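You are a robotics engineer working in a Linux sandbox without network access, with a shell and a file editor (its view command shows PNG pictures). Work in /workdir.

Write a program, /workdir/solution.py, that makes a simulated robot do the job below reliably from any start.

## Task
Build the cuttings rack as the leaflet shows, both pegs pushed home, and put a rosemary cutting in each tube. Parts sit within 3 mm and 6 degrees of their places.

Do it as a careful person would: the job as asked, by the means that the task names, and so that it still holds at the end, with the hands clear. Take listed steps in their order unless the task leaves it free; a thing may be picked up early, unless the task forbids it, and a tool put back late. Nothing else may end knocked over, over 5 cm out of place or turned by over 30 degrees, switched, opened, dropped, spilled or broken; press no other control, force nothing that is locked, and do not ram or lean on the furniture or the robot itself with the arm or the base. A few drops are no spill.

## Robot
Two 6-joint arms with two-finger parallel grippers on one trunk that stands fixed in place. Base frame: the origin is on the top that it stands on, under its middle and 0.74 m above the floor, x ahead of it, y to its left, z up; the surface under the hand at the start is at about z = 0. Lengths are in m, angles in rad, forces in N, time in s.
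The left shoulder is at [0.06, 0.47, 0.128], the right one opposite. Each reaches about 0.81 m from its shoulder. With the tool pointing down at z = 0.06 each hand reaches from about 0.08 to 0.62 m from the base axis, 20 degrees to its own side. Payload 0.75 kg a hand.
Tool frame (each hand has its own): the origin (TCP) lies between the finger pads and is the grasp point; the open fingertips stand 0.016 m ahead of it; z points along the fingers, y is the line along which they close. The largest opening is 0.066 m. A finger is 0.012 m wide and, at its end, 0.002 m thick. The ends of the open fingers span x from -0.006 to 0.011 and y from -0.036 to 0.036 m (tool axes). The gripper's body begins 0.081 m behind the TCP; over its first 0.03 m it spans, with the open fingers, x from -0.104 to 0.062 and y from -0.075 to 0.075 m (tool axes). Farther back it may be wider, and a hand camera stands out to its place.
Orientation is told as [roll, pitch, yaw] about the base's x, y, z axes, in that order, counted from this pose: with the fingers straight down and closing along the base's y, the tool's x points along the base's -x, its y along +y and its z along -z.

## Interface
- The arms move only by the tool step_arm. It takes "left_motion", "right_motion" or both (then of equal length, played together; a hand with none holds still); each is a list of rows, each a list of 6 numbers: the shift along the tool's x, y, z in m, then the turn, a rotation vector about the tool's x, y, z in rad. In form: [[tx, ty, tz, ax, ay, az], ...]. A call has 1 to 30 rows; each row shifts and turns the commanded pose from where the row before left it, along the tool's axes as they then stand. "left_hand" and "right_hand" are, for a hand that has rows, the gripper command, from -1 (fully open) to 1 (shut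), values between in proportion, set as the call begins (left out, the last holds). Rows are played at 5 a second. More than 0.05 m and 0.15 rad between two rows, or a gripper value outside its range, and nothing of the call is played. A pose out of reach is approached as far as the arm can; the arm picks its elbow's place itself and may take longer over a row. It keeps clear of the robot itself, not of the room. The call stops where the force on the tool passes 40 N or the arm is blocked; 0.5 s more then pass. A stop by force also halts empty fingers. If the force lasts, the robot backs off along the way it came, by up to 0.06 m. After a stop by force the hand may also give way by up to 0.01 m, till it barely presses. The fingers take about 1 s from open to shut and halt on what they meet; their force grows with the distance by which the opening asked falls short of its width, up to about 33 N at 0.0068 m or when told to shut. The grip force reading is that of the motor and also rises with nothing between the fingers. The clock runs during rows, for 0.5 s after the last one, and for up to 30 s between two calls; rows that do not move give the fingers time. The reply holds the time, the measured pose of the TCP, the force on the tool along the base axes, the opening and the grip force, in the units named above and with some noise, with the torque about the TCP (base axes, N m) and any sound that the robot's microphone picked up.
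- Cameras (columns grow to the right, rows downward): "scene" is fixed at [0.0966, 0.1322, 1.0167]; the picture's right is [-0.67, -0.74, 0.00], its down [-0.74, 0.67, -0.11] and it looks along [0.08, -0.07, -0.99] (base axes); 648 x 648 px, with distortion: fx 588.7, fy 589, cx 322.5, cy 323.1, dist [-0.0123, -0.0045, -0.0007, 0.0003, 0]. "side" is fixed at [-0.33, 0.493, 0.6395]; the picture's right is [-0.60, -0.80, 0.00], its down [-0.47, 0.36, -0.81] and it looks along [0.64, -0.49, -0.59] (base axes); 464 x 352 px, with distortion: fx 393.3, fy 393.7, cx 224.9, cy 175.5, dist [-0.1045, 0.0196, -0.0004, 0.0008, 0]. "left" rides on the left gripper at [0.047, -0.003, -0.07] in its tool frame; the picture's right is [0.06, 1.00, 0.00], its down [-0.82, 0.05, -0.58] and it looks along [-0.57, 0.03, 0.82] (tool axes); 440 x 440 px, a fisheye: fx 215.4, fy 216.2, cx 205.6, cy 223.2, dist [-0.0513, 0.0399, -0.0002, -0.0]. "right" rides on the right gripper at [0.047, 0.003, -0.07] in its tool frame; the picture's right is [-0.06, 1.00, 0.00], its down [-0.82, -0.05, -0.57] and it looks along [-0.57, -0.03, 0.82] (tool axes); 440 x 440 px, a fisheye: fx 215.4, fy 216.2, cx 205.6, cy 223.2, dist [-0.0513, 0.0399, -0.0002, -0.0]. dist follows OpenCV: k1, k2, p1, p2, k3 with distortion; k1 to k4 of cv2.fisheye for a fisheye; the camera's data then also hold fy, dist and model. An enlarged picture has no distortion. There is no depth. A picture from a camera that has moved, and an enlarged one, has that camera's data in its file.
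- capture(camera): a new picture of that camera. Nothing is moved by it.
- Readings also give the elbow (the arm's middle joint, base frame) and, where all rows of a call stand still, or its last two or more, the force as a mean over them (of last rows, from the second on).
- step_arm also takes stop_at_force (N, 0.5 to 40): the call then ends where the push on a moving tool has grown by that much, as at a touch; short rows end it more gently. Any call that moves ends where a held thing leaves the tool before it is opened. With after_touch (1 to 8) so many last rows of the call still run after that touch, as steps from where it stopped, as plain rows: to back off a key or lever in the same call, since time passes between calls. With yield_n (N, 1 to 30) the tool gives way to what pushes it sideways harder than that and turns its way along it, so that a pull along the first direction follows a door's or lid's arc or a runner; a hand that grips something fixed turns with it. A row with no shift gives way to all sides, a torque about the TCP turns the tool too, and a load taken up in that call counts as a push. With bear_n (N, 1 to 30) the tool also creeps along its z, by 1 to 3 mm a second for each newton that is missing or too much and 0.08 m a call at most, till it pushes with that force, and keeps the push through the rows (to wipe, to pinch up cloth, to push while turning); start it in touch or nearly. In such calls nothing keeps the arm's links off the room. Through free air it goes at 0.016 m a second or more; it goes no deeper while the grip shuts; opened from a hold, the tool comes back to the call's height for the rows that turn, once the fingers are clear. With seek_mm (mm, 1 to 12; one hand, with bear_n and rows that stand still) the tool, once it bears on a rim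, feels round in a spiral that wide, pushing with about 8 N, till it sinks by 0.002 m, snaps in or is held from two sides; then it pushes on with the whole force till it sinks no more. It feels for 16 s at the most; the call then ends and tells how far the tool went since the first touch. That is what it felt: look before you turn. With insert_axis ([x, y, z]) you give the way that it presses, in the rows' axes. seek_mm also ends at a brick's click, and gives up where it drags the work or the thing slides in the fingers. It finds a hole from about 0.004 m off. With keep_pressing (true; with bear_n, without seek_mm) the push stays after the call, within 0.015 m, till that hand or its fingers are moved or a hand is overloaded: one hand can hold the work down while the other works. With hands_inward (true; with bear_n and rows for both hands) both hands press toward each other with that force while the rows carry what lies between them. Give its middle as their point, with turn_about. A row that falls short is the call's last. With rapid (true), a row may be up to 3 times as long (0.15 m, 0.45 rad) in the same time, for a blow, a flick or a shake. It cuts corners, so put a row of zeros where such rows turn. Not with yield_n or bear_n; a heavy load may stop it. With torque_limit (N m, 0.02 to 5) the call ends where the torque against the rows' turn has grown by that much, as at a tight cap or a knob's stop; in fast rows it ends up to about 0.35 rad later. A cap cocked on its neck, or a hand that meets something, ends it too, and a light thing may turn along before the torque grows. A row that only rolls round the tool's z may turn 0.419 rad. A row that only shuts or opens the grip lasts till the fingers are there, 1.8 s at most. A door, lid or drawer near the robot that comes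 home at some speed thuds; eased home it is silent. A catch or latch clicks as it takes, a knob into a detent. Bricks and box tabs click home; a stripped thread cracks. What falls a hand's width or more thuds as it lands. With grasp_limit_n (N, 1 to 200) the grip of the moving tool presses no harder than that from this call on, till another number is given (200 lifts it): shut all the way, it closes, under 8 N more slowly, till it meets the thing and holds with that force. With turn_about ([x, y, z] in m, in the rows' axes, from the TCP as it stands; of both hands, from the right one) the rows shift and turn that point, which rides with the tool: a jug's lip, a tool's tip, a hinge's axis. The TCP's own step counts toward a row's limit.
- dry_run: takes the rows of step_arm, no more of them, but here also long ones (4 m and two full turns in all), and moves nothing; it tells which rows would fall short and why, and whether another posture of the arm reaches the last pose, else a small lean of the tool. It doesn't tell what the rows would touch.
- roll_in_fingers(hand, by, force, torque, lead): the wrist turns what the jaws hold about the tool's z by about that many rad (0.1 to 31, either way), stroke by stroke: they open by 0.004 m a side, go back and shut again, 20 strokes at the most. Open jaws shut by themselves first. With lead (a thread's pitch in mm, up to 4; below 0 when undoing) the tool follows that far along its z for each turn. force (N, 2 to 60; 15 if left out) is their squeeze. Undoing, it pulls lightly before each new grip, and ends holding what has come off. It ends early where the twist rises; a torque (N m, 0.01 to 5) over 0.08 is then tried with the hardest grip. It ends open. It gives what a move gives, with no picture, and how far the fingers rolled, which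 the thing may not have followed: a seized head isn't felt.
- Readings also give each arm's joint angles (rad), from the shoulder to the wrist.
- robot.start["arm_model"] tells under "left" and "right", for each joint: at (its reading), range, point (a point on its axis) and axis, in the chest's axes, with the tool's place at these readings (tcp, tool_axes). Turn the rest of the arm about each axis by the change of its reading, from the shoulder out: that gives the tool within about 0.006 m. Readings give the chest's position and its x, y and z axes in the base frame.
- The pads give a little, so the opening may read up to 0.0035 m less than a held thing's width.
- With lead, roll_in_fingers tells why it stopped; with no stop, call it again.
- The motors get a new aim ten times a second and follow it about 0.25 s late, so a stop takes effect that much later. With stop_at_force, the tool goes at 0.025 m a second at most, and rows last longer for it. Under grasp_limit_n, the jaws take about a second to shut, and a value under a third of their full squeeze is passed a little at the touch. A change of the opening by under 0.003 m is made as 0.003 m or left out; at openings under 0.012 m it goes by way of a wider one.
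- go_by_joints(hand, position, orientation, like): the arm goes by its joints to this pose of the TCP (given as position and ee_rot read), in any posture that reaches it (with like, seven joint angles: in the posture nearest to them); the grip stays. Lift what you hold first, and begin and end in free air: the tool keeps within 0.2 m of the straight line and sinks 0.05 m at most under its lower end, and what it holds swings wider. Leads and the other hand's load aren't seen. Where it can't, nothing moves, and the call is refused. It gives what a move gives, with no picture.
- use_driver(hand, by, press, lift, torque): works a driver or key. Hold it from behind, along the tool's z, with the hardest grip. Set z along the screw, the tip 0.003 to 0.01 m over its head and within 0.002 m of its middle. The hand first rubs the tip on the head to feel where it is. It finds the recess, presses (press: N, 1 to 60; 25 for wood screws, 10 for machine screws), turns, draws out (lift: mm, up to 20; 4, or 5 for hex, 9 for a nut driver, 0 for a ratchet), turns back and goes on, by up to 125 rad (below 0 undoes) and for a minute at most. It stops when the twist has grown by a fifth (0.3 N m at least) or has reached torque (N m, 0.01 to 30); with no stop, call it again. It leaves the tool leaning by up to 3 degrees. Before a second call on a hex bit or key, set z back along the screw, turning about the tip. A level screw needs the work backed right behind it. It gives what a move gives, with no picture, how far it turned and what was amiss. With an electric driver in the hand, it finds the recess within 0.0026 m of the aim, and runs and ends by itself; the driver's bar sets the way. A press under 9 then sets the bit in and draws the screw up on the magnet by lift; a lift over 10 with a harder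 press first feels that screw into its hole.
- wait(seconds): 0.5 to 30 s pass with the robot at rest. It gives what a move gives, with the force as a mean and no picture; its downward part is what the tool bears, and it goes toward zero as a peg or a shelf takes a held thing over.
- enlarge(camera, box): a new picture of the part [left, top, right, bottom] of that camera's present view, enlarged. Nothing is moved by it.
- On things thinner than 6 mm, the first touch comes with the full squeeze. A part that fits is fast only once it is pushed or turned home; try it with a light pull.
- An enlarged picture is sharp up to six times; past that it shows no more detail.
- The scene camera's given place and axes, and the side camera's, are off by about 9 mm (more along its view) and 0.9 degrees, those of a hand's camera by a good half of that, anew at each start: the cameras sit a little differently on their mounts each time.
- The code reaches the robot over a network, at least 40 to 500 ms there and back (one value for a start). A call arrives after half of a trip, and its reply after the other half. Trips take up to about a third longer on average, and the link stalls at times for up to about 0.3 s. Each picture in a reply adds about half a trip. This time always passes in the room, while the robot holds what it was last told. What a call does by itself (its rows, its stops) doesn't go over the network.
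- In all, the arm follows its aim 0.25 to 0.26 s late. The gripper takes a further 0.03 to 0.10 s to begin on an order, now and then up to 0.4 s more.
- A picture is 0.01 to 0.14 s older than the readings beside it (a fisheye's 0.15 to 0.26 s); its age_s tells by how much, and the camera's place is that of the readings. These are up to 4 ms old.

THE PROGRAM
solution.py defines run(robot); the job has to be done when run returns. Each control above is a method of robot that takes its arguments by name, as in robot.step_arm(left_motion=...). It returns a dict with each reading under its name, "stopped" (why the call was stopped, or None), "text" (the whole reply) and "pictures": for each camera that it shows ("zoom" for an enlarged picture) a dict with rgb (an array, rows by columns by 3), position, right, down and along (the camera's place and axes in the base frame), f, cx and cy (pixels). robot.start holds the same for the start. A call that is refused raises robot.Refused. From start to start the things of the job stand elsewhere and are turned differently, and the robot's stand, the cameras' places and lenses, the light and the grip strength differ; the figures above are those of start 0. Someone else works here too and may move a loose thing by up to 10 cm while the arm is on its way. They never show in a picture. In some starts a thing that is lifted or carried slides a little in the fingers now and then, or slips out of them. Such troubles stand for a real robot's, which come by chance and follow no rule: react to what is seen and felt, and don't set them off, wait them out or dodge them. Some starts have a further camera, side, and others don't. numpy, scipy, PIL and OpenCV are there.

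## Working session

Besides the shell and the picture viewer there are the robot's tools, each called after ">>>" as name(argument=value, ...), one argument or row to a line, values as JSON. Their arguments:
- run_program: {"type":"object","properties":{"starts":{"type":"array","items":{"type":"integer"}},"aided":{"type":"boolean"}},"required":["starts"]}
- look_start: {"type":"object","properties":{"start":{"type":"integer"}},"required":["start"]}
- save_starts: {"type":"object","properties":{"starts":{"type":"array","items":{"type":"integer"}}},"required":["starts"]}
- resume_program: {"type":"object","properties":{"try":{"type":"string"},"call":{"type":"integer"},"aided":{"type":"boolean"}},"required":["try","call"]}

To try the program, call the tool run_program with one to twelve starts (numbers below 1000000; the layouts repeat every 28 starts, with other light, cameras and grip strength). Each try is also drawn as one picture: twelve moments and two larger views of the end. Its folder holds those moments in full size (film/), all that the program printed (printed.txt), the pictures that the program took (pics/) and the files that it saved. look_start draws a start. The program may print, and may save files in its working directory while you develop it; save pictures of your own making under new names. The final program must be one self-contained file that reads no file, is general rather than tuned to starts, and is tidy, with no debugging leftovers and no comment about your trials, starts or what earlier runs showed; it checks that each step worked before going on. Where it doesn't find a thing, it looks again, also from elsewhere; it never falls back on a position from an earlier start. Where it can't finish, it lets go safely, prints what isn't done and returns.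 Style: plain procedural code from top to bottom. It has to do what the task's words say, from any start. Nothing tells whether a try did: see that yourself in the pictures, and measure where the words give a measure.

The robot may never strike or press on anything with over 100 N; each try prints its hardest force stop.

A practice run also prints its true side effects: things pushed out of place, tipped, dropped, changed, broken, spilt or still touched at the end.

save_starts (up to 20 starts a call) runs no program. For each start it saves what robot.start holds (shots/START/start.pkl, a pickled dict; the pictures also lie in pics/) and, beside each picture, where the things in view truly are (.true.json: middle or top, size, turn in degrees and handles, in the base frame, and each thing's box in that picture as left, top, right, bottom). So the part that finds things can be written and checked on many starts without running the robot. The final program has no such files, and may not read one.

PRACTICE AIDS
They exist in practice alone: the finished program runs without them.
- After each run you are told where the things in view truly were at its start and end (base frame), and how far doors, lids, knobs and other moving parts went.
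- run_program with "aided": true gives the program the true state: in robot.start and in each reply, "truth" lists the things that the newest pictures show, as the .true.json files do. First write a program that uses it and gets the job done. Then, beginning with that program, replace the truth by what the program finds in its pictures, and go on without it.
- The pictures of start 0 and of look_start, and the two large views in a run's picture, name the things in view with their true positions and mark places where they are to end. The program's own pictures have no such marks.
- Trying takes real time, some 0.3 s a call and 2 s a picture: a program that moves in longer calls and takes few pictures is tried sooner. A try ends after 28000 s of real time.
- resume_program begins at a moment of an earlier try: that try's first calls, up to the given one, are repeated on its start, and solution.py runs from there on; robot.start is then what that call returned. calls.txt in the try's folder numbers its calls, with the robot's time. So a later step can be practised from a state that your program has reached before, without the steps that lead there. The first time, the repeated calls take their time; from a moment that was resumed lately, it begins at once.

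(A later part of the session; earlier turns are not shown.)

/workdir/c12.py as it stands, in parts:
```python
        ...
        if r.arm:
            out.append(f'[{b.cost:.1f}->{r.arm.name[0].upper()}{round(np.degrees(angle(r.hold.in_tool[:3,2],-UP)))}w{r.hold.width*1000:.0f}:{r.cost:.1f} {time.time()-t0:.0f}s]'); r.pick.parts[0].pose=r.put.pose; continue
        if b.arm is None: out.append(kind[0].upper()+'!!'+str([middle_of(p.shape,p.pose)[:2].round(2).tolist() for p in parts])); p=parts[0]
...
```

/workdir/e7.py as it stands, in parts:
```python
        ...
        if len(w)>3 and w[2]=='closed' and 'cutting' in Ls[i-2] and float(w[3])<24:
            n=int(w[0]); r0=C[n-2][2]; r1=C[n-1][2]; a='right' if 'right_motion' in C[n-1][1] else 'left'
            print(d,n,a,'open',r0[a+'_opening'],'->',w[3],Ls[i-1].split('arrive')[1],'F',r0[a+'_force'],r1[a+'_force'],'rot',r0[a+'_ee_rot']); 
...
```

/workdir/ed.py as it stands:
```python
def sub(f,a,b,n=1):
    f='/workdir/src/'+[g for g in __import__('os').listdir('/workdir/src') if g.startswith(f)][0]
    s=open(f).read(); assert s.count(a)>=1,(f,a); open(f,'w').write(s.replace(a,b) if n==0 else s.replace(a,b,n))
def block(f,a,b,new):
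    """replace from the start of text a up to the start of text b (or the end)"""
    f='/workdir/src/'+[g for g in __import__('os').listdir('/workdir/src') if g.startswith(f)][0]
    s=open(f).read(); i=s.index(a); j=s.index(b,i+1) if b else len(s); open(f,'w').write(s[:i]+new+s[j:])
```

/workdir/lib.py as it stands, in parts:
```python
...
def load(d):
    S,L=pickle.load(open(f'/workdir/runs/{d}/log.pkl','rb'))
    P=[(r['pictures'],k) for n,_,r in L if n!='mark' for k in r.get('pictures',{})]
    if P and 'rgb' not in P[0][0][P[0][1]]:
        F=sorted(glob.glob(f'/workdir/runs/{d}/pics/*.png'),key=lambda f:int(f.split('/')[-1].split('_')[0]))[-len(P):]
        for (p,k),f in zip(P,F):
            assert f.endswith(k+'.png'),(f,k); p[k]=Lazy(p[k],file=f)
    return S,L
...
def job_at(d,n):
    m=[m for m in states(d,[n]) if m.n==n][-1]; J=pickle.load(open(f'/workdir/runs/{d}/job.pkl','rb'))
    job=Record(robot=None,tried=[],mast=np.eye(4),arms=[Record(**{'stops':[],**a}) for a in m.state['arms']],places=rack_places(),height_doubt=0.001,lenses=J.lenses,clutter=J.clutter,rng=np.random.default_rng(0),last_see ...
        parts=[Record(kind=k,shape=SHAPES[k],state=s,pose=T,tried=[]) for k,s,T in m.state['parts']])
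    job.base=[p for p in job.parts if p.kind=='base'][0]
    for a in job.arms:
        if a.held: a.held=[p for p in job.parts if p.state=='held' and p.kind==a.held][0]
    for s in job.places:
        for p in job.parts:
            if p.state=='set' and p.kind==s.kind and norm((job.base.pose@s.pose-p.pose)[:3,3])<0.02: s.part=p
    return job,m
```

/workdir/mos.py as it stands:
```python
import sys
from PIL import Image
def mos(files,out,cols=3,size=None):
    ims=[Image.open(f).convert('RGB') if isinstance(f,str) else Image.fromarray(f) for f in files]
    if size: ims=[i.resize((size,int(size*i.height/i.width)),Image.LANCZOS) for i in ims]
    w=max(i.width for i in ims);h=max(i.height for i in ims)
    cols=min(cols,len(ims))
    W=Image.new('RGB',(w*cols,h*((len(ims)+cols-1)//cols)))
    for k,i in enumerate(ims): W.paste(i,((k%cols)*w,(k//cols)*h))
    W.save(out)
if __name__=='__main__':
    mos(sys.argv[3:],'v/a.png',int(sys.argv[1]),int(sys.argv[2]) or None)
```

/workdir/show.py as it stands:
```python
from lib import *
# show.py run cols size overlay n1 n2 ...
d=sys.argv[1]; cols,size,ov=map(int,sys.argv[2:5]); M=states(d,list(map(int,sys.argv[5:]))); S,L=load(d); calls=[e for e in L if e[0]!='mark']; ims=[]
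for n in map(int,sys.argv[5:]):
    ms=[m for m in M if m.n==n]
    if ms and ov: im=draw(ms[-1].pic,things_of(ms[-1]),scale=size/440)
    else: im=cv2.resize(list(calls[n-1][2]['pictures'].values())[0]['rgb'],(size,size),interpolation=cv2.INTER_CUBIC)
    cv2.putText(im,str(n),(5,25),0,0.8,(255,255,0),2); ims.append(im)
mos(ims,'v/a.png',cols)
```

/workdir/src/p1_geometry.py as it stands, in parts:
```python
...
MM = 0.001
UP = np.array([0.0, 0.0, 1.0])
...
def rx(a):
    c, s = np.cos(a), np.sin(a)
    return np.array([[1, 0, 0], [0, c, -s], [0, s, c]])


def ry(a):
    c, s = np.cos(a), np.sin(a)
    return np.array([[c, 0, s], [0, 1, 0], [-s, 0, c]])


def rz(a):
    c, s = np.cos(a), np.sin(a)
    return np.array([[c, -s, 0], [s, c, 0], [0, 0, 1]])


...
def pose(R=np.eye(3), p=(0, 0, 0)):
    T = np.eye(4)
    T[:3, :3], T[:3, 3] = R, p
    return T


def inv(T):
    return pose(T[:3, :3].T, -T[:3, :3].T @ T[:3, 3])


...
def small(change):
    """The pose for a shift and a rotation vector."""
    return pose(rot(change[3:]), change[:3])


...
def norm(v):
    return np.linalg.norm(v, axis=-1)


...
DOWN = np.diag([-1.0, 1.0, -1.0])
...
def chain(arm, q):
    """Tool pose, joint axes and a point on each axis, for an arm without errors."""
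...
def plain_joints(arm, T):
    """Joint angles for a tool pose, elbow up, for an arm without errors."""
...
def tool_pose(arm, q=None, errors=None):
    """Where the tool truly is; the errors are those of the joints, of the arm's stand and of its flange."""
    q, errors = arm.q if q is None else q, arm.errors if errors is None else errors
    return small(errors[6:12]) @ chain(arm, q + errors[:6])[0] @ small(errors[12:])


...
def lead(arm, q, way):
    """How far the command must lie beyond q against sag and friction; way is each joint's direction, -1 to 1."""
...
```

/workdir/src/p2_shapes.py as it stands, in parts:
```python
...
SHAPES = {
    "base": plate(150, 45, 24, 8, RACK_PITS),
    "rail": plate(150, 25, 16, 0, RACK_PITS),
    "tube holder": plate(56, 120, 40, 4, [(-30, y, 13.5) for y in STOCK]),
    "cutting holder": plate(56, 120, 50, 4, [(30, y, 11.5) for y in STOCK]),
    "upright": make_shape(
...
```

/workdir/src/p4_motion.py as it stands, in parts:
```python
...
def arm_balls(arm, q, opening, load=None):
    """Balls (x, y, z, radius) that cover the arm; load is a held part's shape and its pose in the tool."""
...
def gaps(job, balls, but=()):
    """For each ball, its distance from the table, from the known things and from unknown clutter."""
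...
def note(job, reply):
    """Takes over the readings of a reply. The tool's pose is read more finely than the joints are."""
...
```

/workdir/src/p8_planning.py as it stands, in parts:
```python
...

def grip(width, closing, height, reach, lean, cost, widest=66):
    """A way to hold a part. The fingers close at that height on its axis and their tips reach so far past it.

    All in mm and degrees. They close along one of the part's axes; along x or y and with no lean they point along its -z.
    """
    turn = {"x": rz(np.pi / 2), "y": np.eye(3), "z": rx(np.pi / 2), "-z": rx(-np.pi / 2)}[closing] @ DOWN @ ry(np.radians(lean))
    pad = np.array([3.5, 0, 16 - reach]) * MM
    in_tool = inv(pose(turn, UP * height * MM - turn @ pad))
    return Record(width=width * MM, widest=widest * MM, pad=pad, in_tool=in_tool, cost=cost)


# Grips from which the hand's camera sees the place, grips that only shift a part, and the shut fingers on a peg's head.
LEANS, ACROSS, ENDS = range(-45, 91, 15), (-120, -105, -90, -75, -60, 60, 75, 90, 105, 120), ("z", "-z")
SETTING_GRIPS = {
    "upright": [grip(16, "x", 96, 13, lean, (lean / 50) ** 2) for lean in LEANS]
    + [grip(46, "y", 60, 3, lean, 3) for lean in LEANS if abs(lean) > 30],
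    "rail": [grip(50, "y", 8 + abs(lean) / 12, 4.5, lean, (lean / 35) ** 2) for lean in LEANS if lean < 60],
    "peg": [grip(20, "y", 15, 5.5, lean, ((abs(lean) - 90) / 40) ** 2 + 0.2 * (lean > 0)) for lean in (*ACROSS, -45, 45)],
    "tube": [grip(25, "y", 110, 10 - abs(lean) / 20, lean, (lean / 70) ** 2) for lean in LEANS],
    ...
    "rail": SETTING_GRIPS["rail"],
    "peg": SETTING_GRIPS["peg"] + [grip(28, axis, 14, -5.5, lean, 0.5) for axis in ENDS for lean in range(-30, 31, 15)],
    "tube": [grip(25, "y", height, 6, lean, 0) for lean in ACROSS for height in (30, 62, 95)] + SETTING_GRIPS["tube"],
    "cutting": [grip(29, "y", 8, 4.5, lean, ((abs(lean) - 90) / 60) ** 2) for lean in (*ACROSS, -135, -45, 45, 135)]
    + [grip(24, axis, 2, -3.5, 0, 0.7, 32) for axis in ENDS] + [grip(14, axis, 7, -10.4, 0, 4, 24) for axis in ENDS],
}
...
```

>>> resume_program(
  try="021_start29",
  call=574,
  aided=true,
)

```text
start 29: the program ran to its end; ended at 1444 s after 201 calls; force stops 0; side effects: none; picture: runs/023_start29/film.png
truly, at the start (base frame, m): slate base middle [0.275, 0.048, 0.012], turned 98.0 degrees; oak rail middle [0.121, 0.065, 0.008], turned -82.0 degrees; oak upright middle [0.326, 0.265, 0.081], turned -90.0 degrees; walnut peg middle [0.205, 0.269, 0.05], turned -86.0 degrees; clear tube middle [0.176, 0.325, 0.067], turned -90.0 degrees; clear tube middle [0.236, 0.325, 0.067], turned -90.0 degrees; clear tube middle [0.296, 0.325, 0.067], turned -90.0 degrees; clear tube middle [0.356, 0.325, 0.067], turned -90.0 degrees; oak upright middle [0.326, -0.165, 0.091], turned -90.0 degrees; walnut peg middle [0.221, -0.182, 0.06], turned -89.0 degrees; corked cutting middle [0.313, -0.267, 0.014], turned -79.0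 degrees; corked cutting middle [0.029, -0.15, 0.015], turned 85.0 degrees; corked cutting middle [0.123, -0.297, 0.015], turned 106.0 degrees; corked cutting middle [0.112, -0.211, 0.015], turned 163.0 degrees; tank strainer middle [0.384, -0.445, 0.016], turned -90.0 degrees; tank lid middle [0.389, -0.535, 0.015], turned -90.0 degrees
truly, at the end (base frame, m): slate base middle [0.275, 0.048, 0.012], turned 98.0 degrees; oak rail middle [0.275, 0.048, 0.092], turned -82.0 degrees; oak upright middle [0.257, 0.171, 0.065], turned -82.0 degrees; walnut peg middle [0.27, 0.174, 0.104], turned 99.0 degrees; clear tube middle [0.263, 0.125, 0.071], turned -157.0 degrees; clear tube middle [0.271, 0.074, 0.071], turned -112.0 degrees; clear tube middle [0.278, 0.022, 0.071], turned -139.0 degrees; clear tube middle [0.286, -0.029, 0.071], turned -156.0 degrees; oak upright middle [0.293, -0.076, 0.065], turned -82.0 degrees; walnut peg middle [0.307, -0.074, 0.104], turned 98.0 degrees; corked cutting middle [0.286, -0.03, 0.138], turned -160.0 degrees; corked cutting middle [0.263, 0.125, 0.138], turned 114.0 degrees; corked cutting middle [0.271, 0.074, 0.138], turned 106.0 degrees; corked cutting middle [0.278, 0.022, 0.138], turned 170.0 degrees; waterer base middle [0.259, -0.7, 0.022], turned -90.0 degrees; pipe cross middle [0.234, -0.465, 0.021], turned -90.0 degrees
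Setback: the right arm was stopped: stopped in row 19 (right hand): the held thing left the tool; the commanded pose is now the measured one
Setback: no cutting can be gripped where it is
Setback: no cutting can be gripped where it is
Setback: the right arm was stopped: stopped in row 15 (right hand): the held thing left the tool; the commanded pose is now the measured one
The rack is built and planted.
t 1443.8 706
```

```bash
cd /workdir; grep -v "survey\|bring\|seat\|rack\|taker" runs/023_start29/debug.txt | cut -c1-170 | awk '!/^[0-9]+ t[0-9]+ cutting 0\.[0-2]/' | head -90
```

```text
574 t0 plan cutting right 5.45 90.00 ('right', np.float64(1.8080562238593039))
577 t991 look cutting 0.74 [0.   0.69 0.06] [-0.06  0.02 -0.52]
580 t996 look cutting 0.66 [-0.15 -0.27  0.22] [-0.22  0.06 -0.49]
583 t1001 arrive [-0.43  0.16 -0.16]
584 t1002 closed 23.40
586 t1004 grip cutting [0.75, 0.76] [ 1.85 -0.04  0.6 ] [ 0.16 -0.   -0.16]
587 t1011 setback the right arm was stopped: stopped in row 19 (right hand): the held thing left the tool; the commanded pose is now the measured one
594 t1021 cutting 0.78 [ 66.09 -30.22  14.57]
600 t1040 plan cutting None 30.00 None ('left', np.float64(1.2711716249232525))
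603 t1054 look cutting 0.72 [0.33 0.88 0.15] [-0.27 -0.1   0.1 ]
606 t1058 look cutting 0.74 [-0.04  0.08  0.14] [0.21 0.08 0.18]
609 t1064 arrive [-0.02  0.04  0.15]
610 t1065 closed 23.40
612 t1067 grip cutting [0.71, 0.72] [-0.21  0.05 -0.22] [ 0.07 -0.   -0.01]
614 t1074 grip cutting [0.67, 0.67] [ 0.16  0.01 -0.16] [ 0.09 -0.   -0.28]
622 t1087 look cutting 0.74 [-2.53 -0.32 -0.1 ] [0.17 0.   0.51]
622 t1087 plan cutting left 0.42 60.00 None
625 t1095 look cutting 0.79 [ 0.49  0.28 -0.13] [ 0.    0.   -0.62]
628 t1099 look cutting 0.81 [ 0.29  0.19 -0.23] [ 0.25 -0.   -0.08]
631 t1104 arrive [ 0.06  0.11 -0.5 ]
632 t1106 closed 27.90
634 t1108 grip cutting [0.72, 0.73] [ 0.2  -0.11  0.39] [-0.08 -0.22 -0.13]
636 t1115 grip cutting [0.8, 0.8] [-0.28  0.16  0.4 ] [-0.09  0.02 -0.15]
638 t1117 grip cutting [0.81, 0.81] [-0.2   0.01  0.2 ] [-0.05 -0.13 -0.09]
643 t1124 grip cutting [0.8, 0.81] [ 0.02 -0.05 -0.1 ] [ 0.05 -0.62  0.08]
645 t1126 grip cutting [0.79, 0.77] [ 0.04 -0.02 -0.02] [ 0.04 -0.36  0.07]
650 t1133 plan cutting None 30.00 None None
650 t1133 setback no cutting can be gripped where it is
660 t1166 plan cutting None 30.00 None None
660 t1166 setback no cutting can be gripped where it is
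673 t1210 plan cutting None 30.00 None ('right', np.float64(12.475207732975958))
676 t1224 look cutting 0.69 [0.36 0.47 0.11] [-0.05  0.25  0.27]
679 t1229 look cutting 0.65 [-0.08 -0.03 -0.09] [ 0.05 -0.25  0.21]
682 t1234 arrive [ 0.09  0.67 -0.2 ]
683 t1236 closed 13.50
685 t1238 grip cutting [0.73, 0.74] [-0.28 -0.09  0.08] [-0.22  0.    0.07]
686 t1245 setback the right arm was stopped: stopped in row 15 (right hand): the held thing left the tool; the commanded pose is now the measured one
693 t1253 cutting 0.72 [ 106.6  -326.51   14.55]
700 t1274 plan cutting None 30.00 None ('right', np.float64(4.133123612784203))
705 t1297 look cutting 0.73 [-0.09  0.29 -0.09] [-0.09  0.02 -0.16]
708 t1301 look cutting 0.73 [0.18 0.6  0.16] [-0.22  0.05 -0.07]
711 t1306 arrive [-1.41  0.23  0.19]
712 t1308 closed 27.90
714 t1310 grip cutting [0.51, 0.69] [ 1.1   0.12 -2.18] [  0.43 -10.19  -1.17]
717 t1321 grip cutting [0.66, 0.68] [-0.12 -0.01  0.02] [ 0.08 -0.23 -0.16]
725 t1332 look cutting 0.62 [-0.76 -0.27 -0.03] [ 0.21  0.21 -0.23]
725 t1332 plan cutting left 2.52 75.00 None
730 t1346 look cutting 0.67 [-0.17  1.51 -0.25] [ 0.19  0.19 -0.78]
733 t1350 look cutting 0.75 [ 0.12 -0.13 -0.09] [0.02 0.02 0.52]
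736 t1355 arrive [-0.94  0.16 -0.16]
737 t1357 closed 27.90
739 t1359 grip cutting [0.68, 0.69] [1.27 0.   0.64] [-0.03 -0.24 -0.1 ]
742 t1369 grip cutting [0.76, 0.81] [-0.58 -0.11  2.55] [0.01 2.82 0.03]
744 t1371 grip cutting [0.8, 0.73] [ 0.09 -0.01 -0.1 ] [ 0.02 -0.62  0.05]
749 t1378 grip cutting [0.77, 0.8] [-0.15 -0.    0.15] [-0.01 -0.17 -0.02]
751 t1380 grip cutting [0.78, 0.79] [-0.01 -0.03  0.01] [ 0.01 -0.12  0.04]
765 t1415 press right 0.46 [3]
769 t1428 press left 0.13 [1]
```

```bash
cd /workdir; cat > e9.py <<'E'
from lib import *
for d,n in (('023_start29',587),('023_start29',686),('021_start29',652)):
    S,L=pickle.load(open(f'runs/{d}/log.pkl','rb')); off=574 if d[2]=='3' else 0; C=[e for e in L if e[0]!='mark']; k=0; st=None
    for name,kw,r in L:
        if name=='mark': st=r
        else:
            k+=1
            if k+off==n: break
    J=pickle.load(open(f'runs/{d}/job.pkl','rb'))
    job=Record(mast=J.mast,arms=[Record(**a) for a in st['arms']],parts=[Record(kind=k_,shape=SHAPES[k_],state=s,pose=T) for k_,s,T in st['parts']],clutter=J.clutter)
    arm=job.arms[1]; print(d,n,r['text'][:260].replace('\n',' | '))
    T=chain(arm,arm.command)[0]; q0=arm.q; 
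    for i,row in enumerate(kw['right_motion']):
        T=T@small(np.array(row)); q=plain_joints(arm,T); q=q-lead(arm,q,0)
        B=arm_balls(arm,q,arm.opening,(SHAPES['cutting'],arm.in_tool)); t,kn,c=gaps(job,B); H=tool_pose(arm,q)@arm.in_tool
        if i%2==0: print(i+1,H[:3,3]*1000,'step',round(norm(np.array(row[:3]))*1000),round(norm(np.array(row[3:])),2),'gaps',(np.array([t.min(),kn.min(),c.min()])*1000).round())
    note(job,r); print('at stop',(tool_pose(arm)@arm.in_tool)[:3,3],arm.opening,r['right_grip_force'])
E
python e9.py
```

```text
023_start29 587 time: 1011.2 | left_position: [0.2491, 0.598, 0.317] | left_ee_rot: [-0.003, 0.023, 0.614] | left_force: [0.3, -0.8, 0.6] | left_wrist_torque: [0.03, 0.0, 0.04] | left_opening: 0.066 | left_grip_force: 0.1 | left_joint angles: [-0.597, -0.374, 0.0, 1.648, 0.003, 1.892, 0.01
1 [  91.006 -217.693   59.087] step 1 0.0 gaps [ 45.  17. 953.]
3 [  87.951 -199.689   98.543] step 31 0.1 gaps [ 86.  30. 953.]
5 [  85.658 -184.326  169.194] step 37 0.11 gaps [154.  30. 953.]
7 [  86.907 -187.288  241.006] step 36 0.1 gaps [219.  30. 953.]
9 [  91.321 -198.446  298.625] step 23 0.06 gaps [273.  30. 953.]
11 [ 102.135 -150.096  292.458] step 27 0.09 gaps [273.  30. 953.]
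13 [129.049 -98.675 275.967] step 32 0.08 gaps [262.  30. 953.]
15 [172.544 -52.805 250.232] step 35 0.08 gaps [236.  30. 385.]
17 [226.669 -20.934 218.74 ] step 36 0.07 gaps [204.  30. 350.]
19 [285.965  -5.359 183.787] step 35 0.07 gaps [170.  30. 312.]
21 [346.309  -6.27  142.584] step 39 0.07 gaps [129.  17.  98.]
23 [362.274   5.038  76.001] step 35 0.04 gaps [62. 29. 79.]
25 [366.085   8.554  44.241] step 7 0.01 gaps [30. 18. 81.]
at stop [ 0.257 -0.016  0.21 ] 0.0 10.6
023_start29 686 time: 1244.9 | left_position: [0.2445, 0.5967, 0.3195] | left_ee_rot: [0.0, 0.002, 0.599] | left_force: [0.0, 0.4, 1.1] | left_wrist_torque: [-0.11, 0.1, 0.0] | left_opening: 0.066 | left_grip_force: 0.1 | left_joint angles: [-0.602, -0.398, 0.0, 1.658, 0.002, 1.883, -0.003
1 [ 289.993 -271.15    57.729] step 6 0.01 gaps [43.  2. 80.]
3 [ 259.334 -294.067   77.277] step 30 0.02 gaps [63. 24. 60.]
5 [ 249.351 -295.65    91.976] step 16 0.12 gaps [78. 30. 65.]
7 [ 264.462 -272.803  104.379] step 15 0.12 gaps [ 90.  30. 109.]
9 [ 278.96  -250.035  115.819] step 15 0.12 gaps [101.  30. 131.]
11 [ 292.768 -227.377  126.283] step 14 0.12 gaps [112.  30. 152.]
13 [ 305.398 -205.562  135.495] step 13 0.12 gaps [121.  30. 175.]
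15 [ 317.029 -184.222  143.699] step 13 0.12 gaps [129.  30. 199.]
17 [ 327.726 -163.11   151.054] step 12 0.12 gaps [137.  30. 208.]
19 [ 337.367 -142.297  157.595] step 11 0.12 gaps [144.  30. 236.]
21 [ 345.621 -122.398  163.224] step 10 0.12 gaps [149.  30. 247.]
23 [ 352.534 -103.28   168.088] step 10 0.12 gaps [154.  30. 235.]
25 [358.137 -84.754 172.318] step 9 0.12 gaps [158.  30. 228.]
27 [362.336 -66.967 175.944] step 8 0.12 gaps [162.  30. 225.]
29 [365.024 -50.313 178.95 ] step 7 0.12 gaps [165.  30. 225.]
at stop [ 0.314 -0.192  0.146] 0.0 15.3
021_start29 652 time: 1180.1 | left_position: [0.2436, 0.5962, 0.3189] | left_ee_rot: [0.009, 0.004, 0.598] | left_force: [-0.2, 0.1, -0.4] | left_wrist_torque: [-0.08, 0.07, 0.04] | left_opening: 0.066 | left_grip_force: 0.0 | left_joint angles: [-0.595, -0.4, 0.0, 1.662, -0.009, 1.885, 0
1 [ 107.935 -217.237   60.026] step 1 0.01 gaps [ 46.   5. 953.]
3 [ 106.384 -211.022   97.257] step 28 0.1 gaps [ 84.  30. 953.]
5 [ 107.438 -213.275  159.482] step 33 0.11 gaps [145.  30. 953.]
7 [ 110.15  -213.709  200.911] step 14 0.06 gaps [183.  30. 953.]
9 [ 111.213 -175.367  213.043] step 22 0.08 gaps [199.  30. 953.]
11 [ 122.449 -132.279  223.436] step 24 0.08 gaps [211.  30. 953.]
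13 [145.76  -88.638 232.667] step 26 0.07 gaps [219.  30. 396.]
15 [181.447 -49.228 241.068] step 27 0.07 gaps [227.  30. 379.]
17 [228.082 -18.795 248.709] step 28 0.07 gaps [234.  30. 370.]
19 [282.609  -1.412 255.399] step 29 0.07 gaps [241.  30. 361.]
21 [340.683   0.074 260.717] step 29 0.07 gaps [235.  30. 349.]
23 [368.218   5.141 213.922] step 35 0.06 gaps [201.  30.  93.]
25 [373.071  10.826 143.991] step 35 0.06 gaps [130.  30.  97.]
27 [371.56    9.556  73.807] step 35 0.06 gaps [60. 30. 79.]
29 [368.814   6.73   42.452] step 7 0.01 gaps [29. 26. 81.]
at stop [0.371 0.005 0.06 ] 0.0 0.1
```

View /workdir/runs/023_start29/film.png

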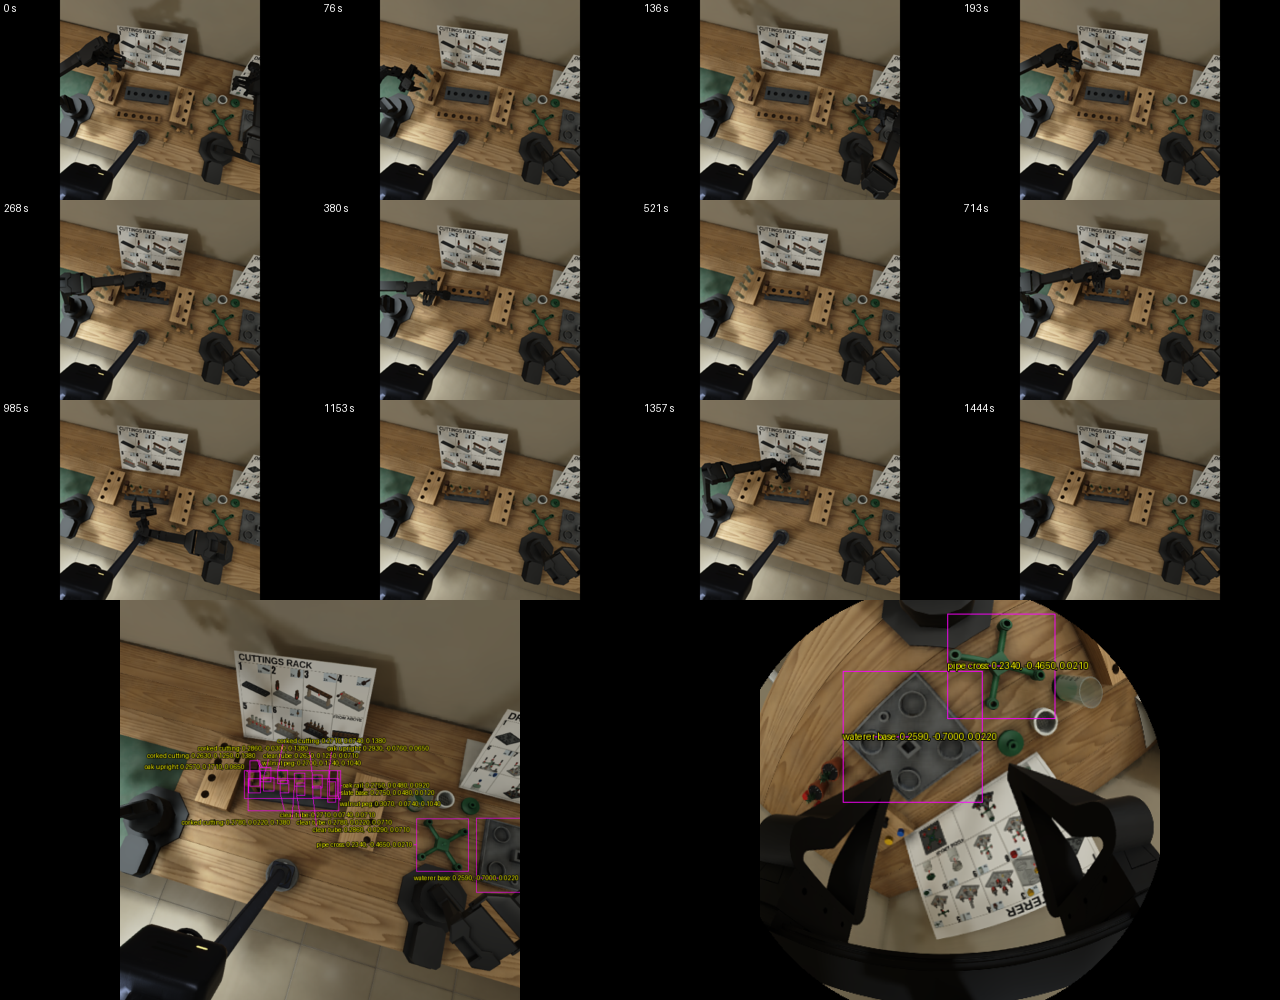

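```bash
cd /workdir; python - <<'E'
import glob,re,numpy as np
for f in sorted(glob.glob('runs/02[13]*/debug.txt')+glob.glob('runs/019*/debug.txt')):
    Ls=open(f).read().split('\n'); last=-9; k=9; out=[]
    for i,l in enumerate(Ls):
        w=l.split()
        if len(w)<4: continue
        if w[2]=='closed': k=0; width=w[3]
        if w[2]=='grip':
            k+=1; a=re.findall(r'\[([^\]]*)\]',l); s=np.array(a[-2].split(),float); r=np.array(a[-1].split(),float)
            if k<=2 and (np.abs(s).max()>1.6 or np.abs(r).max()>2.5): out.append(f'   {w[0]} {"lift" if k==1 else "carry"} {w[3]} w{width} {s} {r}')
    print(f); print('\n'.join(out))
E
```

```text
runs/019_start11/debug.txt
   58 carry upright w45.10 [2.3  0.02 2.49] [0.09 0.37 0.07]
runs/019_start18/debug.txt

runs/019_start2/debug.txt
   294 lift tube w23.90 [ 0.01  0.05 -1.75] [ 0.18 -1.25  0.  ]
   463 lift cutting w28.10 [-1.29 -0.11  2.15] [-0.03  4.45 -0.02]
runs/019_start3/debug.txt
   158 carry peg w18.90 [ 1.29 -0.03  2.03] [-0.09 -4.65  0.15]
   198 lift peg w18.90 [-0.07  0.04 -1.65] [0.04 0.1  0.12]
   321 lift tube w23.90 [-0.87 -0.15 -2.04] [-0.56 -1.01  0.15]
   546 lift cutting w28.10 [-1.68 -0.03 -1.13] [ 0.12 -0.34  0.45]
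   703 carry tube w25.80 [ 7.9   0.58 -5.6 ] [ 1.100e-01 -3.354e+01 -1.000e-02]
runs/019_start8/debug.txt
   399 carry tube w24.70 [-1.06  0.26 17.32] [ 1.22 -0.92 -0.03]
   599 lift tube w24.30 [-2.45 -0.09 10.86] [-0.5   0.48  0.  ]
   673 lift cutting w18.60 [-0.8   0.13 -1.96] [ 0.14 -1.35  0.24]
   699 carry cutting w27.70 [1.17 0.01 2.16] [0.   1.4  0.18]
   845 lift tube w24.30 [-3.78 -0.05 11.3 ] [-0.54  1.73  0.15]
runs/019_start9/debug.txt
   375 lift tube w24.50 [-0.2  -0.17 -1.85] [-0.77 -0.03  0.2 ]
   493 lift tube w23.90 [-0.12  0.13 -1.78] [ 0.49 -0.02  0.  ]
   532 lift cutting w28.10 [-2.34 -0.01 -0.88] [0.02 5.02 0.02]
   534 carry cutting w28.10 [ 2.6  -0.17  6.06] [-0.03  2.41 -0.01]
runs/021_start29/debug.txt
   207 lift peg w27.00 [-0.52  0.32 -0.6 ] [ -0.25 -88.79  -0.43]
   519 lift cutting w27.90 [-1.15 -0.06 -1.89] [-0.03 -0.63 -0.11]
   727 lift cutting w13.50 [-1.1  -0.14  2.65] [-0.32 -0.13 -0.09]
   776 lift cutting w27.90 [-2.62 -0.07 -2.08] [ 0.01 -0.23  0.01]
runs/021_start33/debug.txt
   57 lift cutting w13.60 [-2.47  0.32  7.69] [-0.32  0.17  0.34]
   141 lift rail w49.60 [-1.62  0.13 -3.38] [ 0.26 -0.51  0.11]
   549 lift cutting w27.90 [ 0.32  0.13 -3.11] [-0.    0.05  0.22]
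runs/021_start36/debug.txt
   504 carry cutting w28.00 [1.87 0.11 1.55] [0.13 4.59 0.23]
   557 carry cutting w28.00 [-2.8   0.01  1.25] [-0.04  0.02 -0.06]
   640 lift cutting w14.00 [-2.35  0.07  8.69] [-0.37  0.27  0.51]
runs/021_start39/debug.txt
   269 lift tube w24.50 [ 1.64 -0.1  -1.26] [-0.77 -1.09  0.2 ]
   466 lift tube w24.80 [-2.62 -0.05  4.21] [ 1.03 -0.53  0.  ]
runs/021_start40/debug.txt
   156 lift peg w19.00 [ 0.3  -0.18 -1.63] [-0.06  0.11 -0.02]
   204 lift peg w27.00 [ 4.08 -0.57 -1.5 ] [-0.31  3.17 -0.  ]
runs/021_start43/debug.txt
   55 lift upright w15.20 [-0.68 -0.28 -1.84] [-0.84 -0.42  0.06]
   329 lift tube w24.10 [ 0.07 -0.02 -2.71] [ 0.16 -0.78  0.  ]
   505 lift cutting w14.10 [-2.32 -0.24  6.  ] [-0.55 -0.23  0.55]
runs/023_start29/debug.txt
   586 lift cutting w23.40 [ 1.85 -0.04  0.6 ] [ 0.16 -0.   -0.16]
   714 lift cutting w27.90 [ 1.1   0.12 -2.18] [  0.43 -10.19  -1.17]
   742 carry cutting w27.90 [-0.58 -0.11  2.55] [0.01 2.82 0.03]
```

```bash
cd /workdir; python - <<'E'
from ed import *
block('p8','def grip(','# Grips from which','''def grip(width, closing, height, reach, lean, cost, aside=0.0, widest=66):
    """A way to hold a part. The fingers close at that height on its axis, or aside of it, and reach so far past it.

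    All in mm and degrees. They close along one of the part's axes; along x or y and with no lean they point along its -z.
    """
    turn = {"x": rz(np.pi / 2), "y": np.eye(3), "z": rx(np.pi / 2), "-z": rx(-np.pi / 2)}[closing] @ DOWN @ ry(np.radians(lean))
    pad = np.array([3.5 + aside, 0, 16 - reach]) * MM
    in_tool = inv(pose(turn, UP * height * MM - turn @ pad))
    return Record(width=width * MM, widest=widest * MM, pad=pad, in_tool=in_tool, cost=cost)


''')
sub('p8','''    + [grip(24, axis, 2, -3.5, 0, 0.7, 32) for axis in ENDS] + [grip(14, axis, 7, -10.4, 0, 4, 24) for axis in ENDS],''',
'''    + [grip(24, axis, 2, reach, 0, cost, aside, 32) for axis in ENDS for reach, aside, cost in ((6.5, 10.2, 0.7), (-3.5, 0, 3))]
    + [grip(14, axis, 7, -10.4, 0, 6, 0, 24) for axis in ENDS],''')
sub('p8','''    "peg": SETTING_GRIPS["peg"] + [grip(28, axis, 14, -5.5, lean, 0.5) for axis in ENDS for lean in range(-30, 31, 15)],''',
'''    "peg": SETTING_GRIPS["peg"] + [grip(28, axis, 14, -5.5, lean, 2.5) for axis in ENDS for lean in range(-30, 31, 15)]
    + [grip(28, axis, 14, 5, lean, 0.5, 12.5 + abs(lean) / 20) for axis in ENDS for lean in (-15, 0, 15)],''')
E
cat d6.py; sed -i 's/w{r.hold.width\*1000:.0f}:{r.cost:.1f} {time/w{r.hold.width*1000:.0f}x{r.hold.pad[0]*1000:.0f}:{r.cost:.1f} {time/' c12.py
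(python c12.py 0 1 3 8 11 13 > v/c12a.txt 2>&1 &) ; timeout 570 python c12.py 14 18 20 23 25 26 12 9 > v/c12b.txt 2>&1; cat v/c12a.txt v/c12b.txt | cut -c1-220
```

```text
from c8 import *
def blockers(job,arm,postures,opening,but):
    balls = np.vstack([arm_balls(arm, q, WIDEST if q is postures[-1] else opening) for q in postures]); n=len(balls)//len(postures); body=balls[:,3]>0.01
    out=[]
    need=np.where(body,0.004,0.001)
    for nm,sh,T in [(p.kind,p.shape,p.pose) for p in standing(job,but)]+[('mast',SHAPES['mast'],np.eye(4))]+[('stand',ARM_STAND,pose(p=a.shoulder*[1,1,0])) for a in job.arms]+[('table',None,None)]:
        g=(outside(sh.solids,apply(inv(T),balls[:,:3])) if sh else balls[:,2])-balls[:,3]-need; i=g.argmin()
        loc=apply(inv(tool_pose(arm,postures[i//n])),balls[i,:3])*1000
        out.append((round(g[i]*1000,1),nm,'p%d'%(i//n),loc.round().astype(int).tolist()))
    return sorted(out)[:2]
def why(job,part,grips,top=6):
    R=[]
    for k,h in enumerate(grips):
        for arm in job.arms:
            for poses,T,extra,but in picks(job,[part],arm,h):
                if len(but)==1 and (f:=stations(arm,poses)):
                    b=blockers(job,arm,f[1],h.width+0.006,but); R.append((b[0][0],k,'w%.0f'%(h.width*1000),arm.name,poses[0][:3,2].round(2).tolist(),round(f[0],1),b))
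    for r in sorted(R,key=lambda r:-r[0])[:top]: print('  ',*r[1:])
def built(n,upto):
    job=true_job(n)
    for s in job.places[:upto]:
        p=loose(job,s.kind)[0]; p.pose=job.base.pose@s.pose; p.state='set'; s.part=p
    return job
if __name__=='__main__':
  for n,xy in ((1,(0.31,-0.27)),(5,(0.08,0)),(10,(0.37,-0.33)),(12,(0.29,-0.08))):
    job=built(n,9); p=min(loose(job,'cutting'),key=lambda p:norm(p.pose[:2,3]-xy)); job.parts=[q for q in job.parts if q.kind!='cutting' or q is p]
    print(n,p.pose[:3,3],p.pose[:3,2]); why(job,p,SHIFTING_GRIPS['cutting']+SETTING_GRIPS['cutting'],4)
0 uL45:3.4 pL60:4.8 cR60:1.9 [30.0->R90w24x14:0.9 4s] cL60:0.2 [30.0->R135w29x4:1.7 3s] cL60:0.3 [30.0->R90w24x4:5.0 4s] cR60:0.3 press 0.1r0 press 0.3r0 21s
1 [4.0->L90w28x17:1.8 1s] cL75:0.9 cR75:3.8 [6.0->R120w29x4:3.7 6s] cL75:0.9 [30.0->R90w24x14:8.8 7s] cL60:2.3 press 0.5r3 press 0.5l3 27s
3 [30.0->L90w28x4:3.2 1s] cR60:1.5 cR60:3.1 cR60:3.0 cR75:1.0 press 0.1l0 press 0.1r0 5s
8 [5.6->L90w28x17:1.6 1s] cR60:0.9 [30.0->R105w29x4:0.7 4s] cL60:0.6 [30.0->R105w29x4:1.7 6s] cR60:0.3 [30.0->R90w24x14:1.9 7s] cR75:0.9 press 0.1l0 press 0.0r0 25s
11 [6.7->L90w28x4:3.8 1s] cR60:0.3 [5.0->R90w24x14:1.2 6s] cR60:0.3 [30.0->R105w29x4:1.5 6s] cR75:1.0 [30.0->R90w24x14:2.8 6s] cR75:0.2 press 0.0l0 press 0.0r0 30s
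14 [30.0->L90w28x17:1.3 1s] cR60:2.0 cR60:3.1 [3.6->R90w24x14:1.4 3s] cR60:0.6 cR45:5.0 press 0.0r0 press 0.0l0 12s
18 [30.0->L90w28x17:2.0 1s] cR60:1.4 [4.4->R90w29x4:0.6 4s] cR60:0.2 [30.0->L90w24x14:1.3 6s] cR60:0.2 [30.0->R90w24x14:3.5 6s] cR60:0.6 press 0.1l0 press 0.0r0 26s
20 pL60:2.6 cL75:0.3 [7.2->R105w29x4:1.0 4s] cL60:0.3 [30.0->R90w24x14:2.0 5s] cR60:0.3 [30.0->R90w24x14:1.8 4s] cR60:0.3 press 0.1l0 press 0.1r0 23s
23 [30.0->L90w28x17:2.0 1s] cL60:0.1 cR60:3.0 [6.2->R120w29x4:1.4 2s] cL60:0.2 [30.0->R90w24x14:1.6 2s] cL60:0.7 press 0.7l3 press 0.1l0 10s
25 [5.7->R105w29x4:0.5 2s] cL60:0.1 [5.0->R90w24x14:1.4 4s] cL60:0.6 [5.7->R90w24x14:1.6 5s] cR75:0.5 [7.8->R90w24x14:3.1 5s] cR60:0.2 press 0.0r0 press 0.1l0 26s
26 [30.0->L90w28x17:2.1 1s] cL75:0.6 cL75:3.2 cR75:1.0 cR75:2.6 press 0.1l0 press 0.1r0 7s
12 [30.0->L90w28x4:3.0 1s] cL60:0.3 cR60:1.3 cR75:2.1 cR45:2.3 press 0.0l0 press 0.1l0 7s
9 [30.0->L90w28x17:1.9 1s] cR75:0.7 cR75:1.1 cR75:2.0 cR45:1.4 press 0.0r0 press 0.1r0 6s
```

```bash
cd /workdir; python show.py 021_start29 2 800 1 718 721
```

```text
(no output)
```

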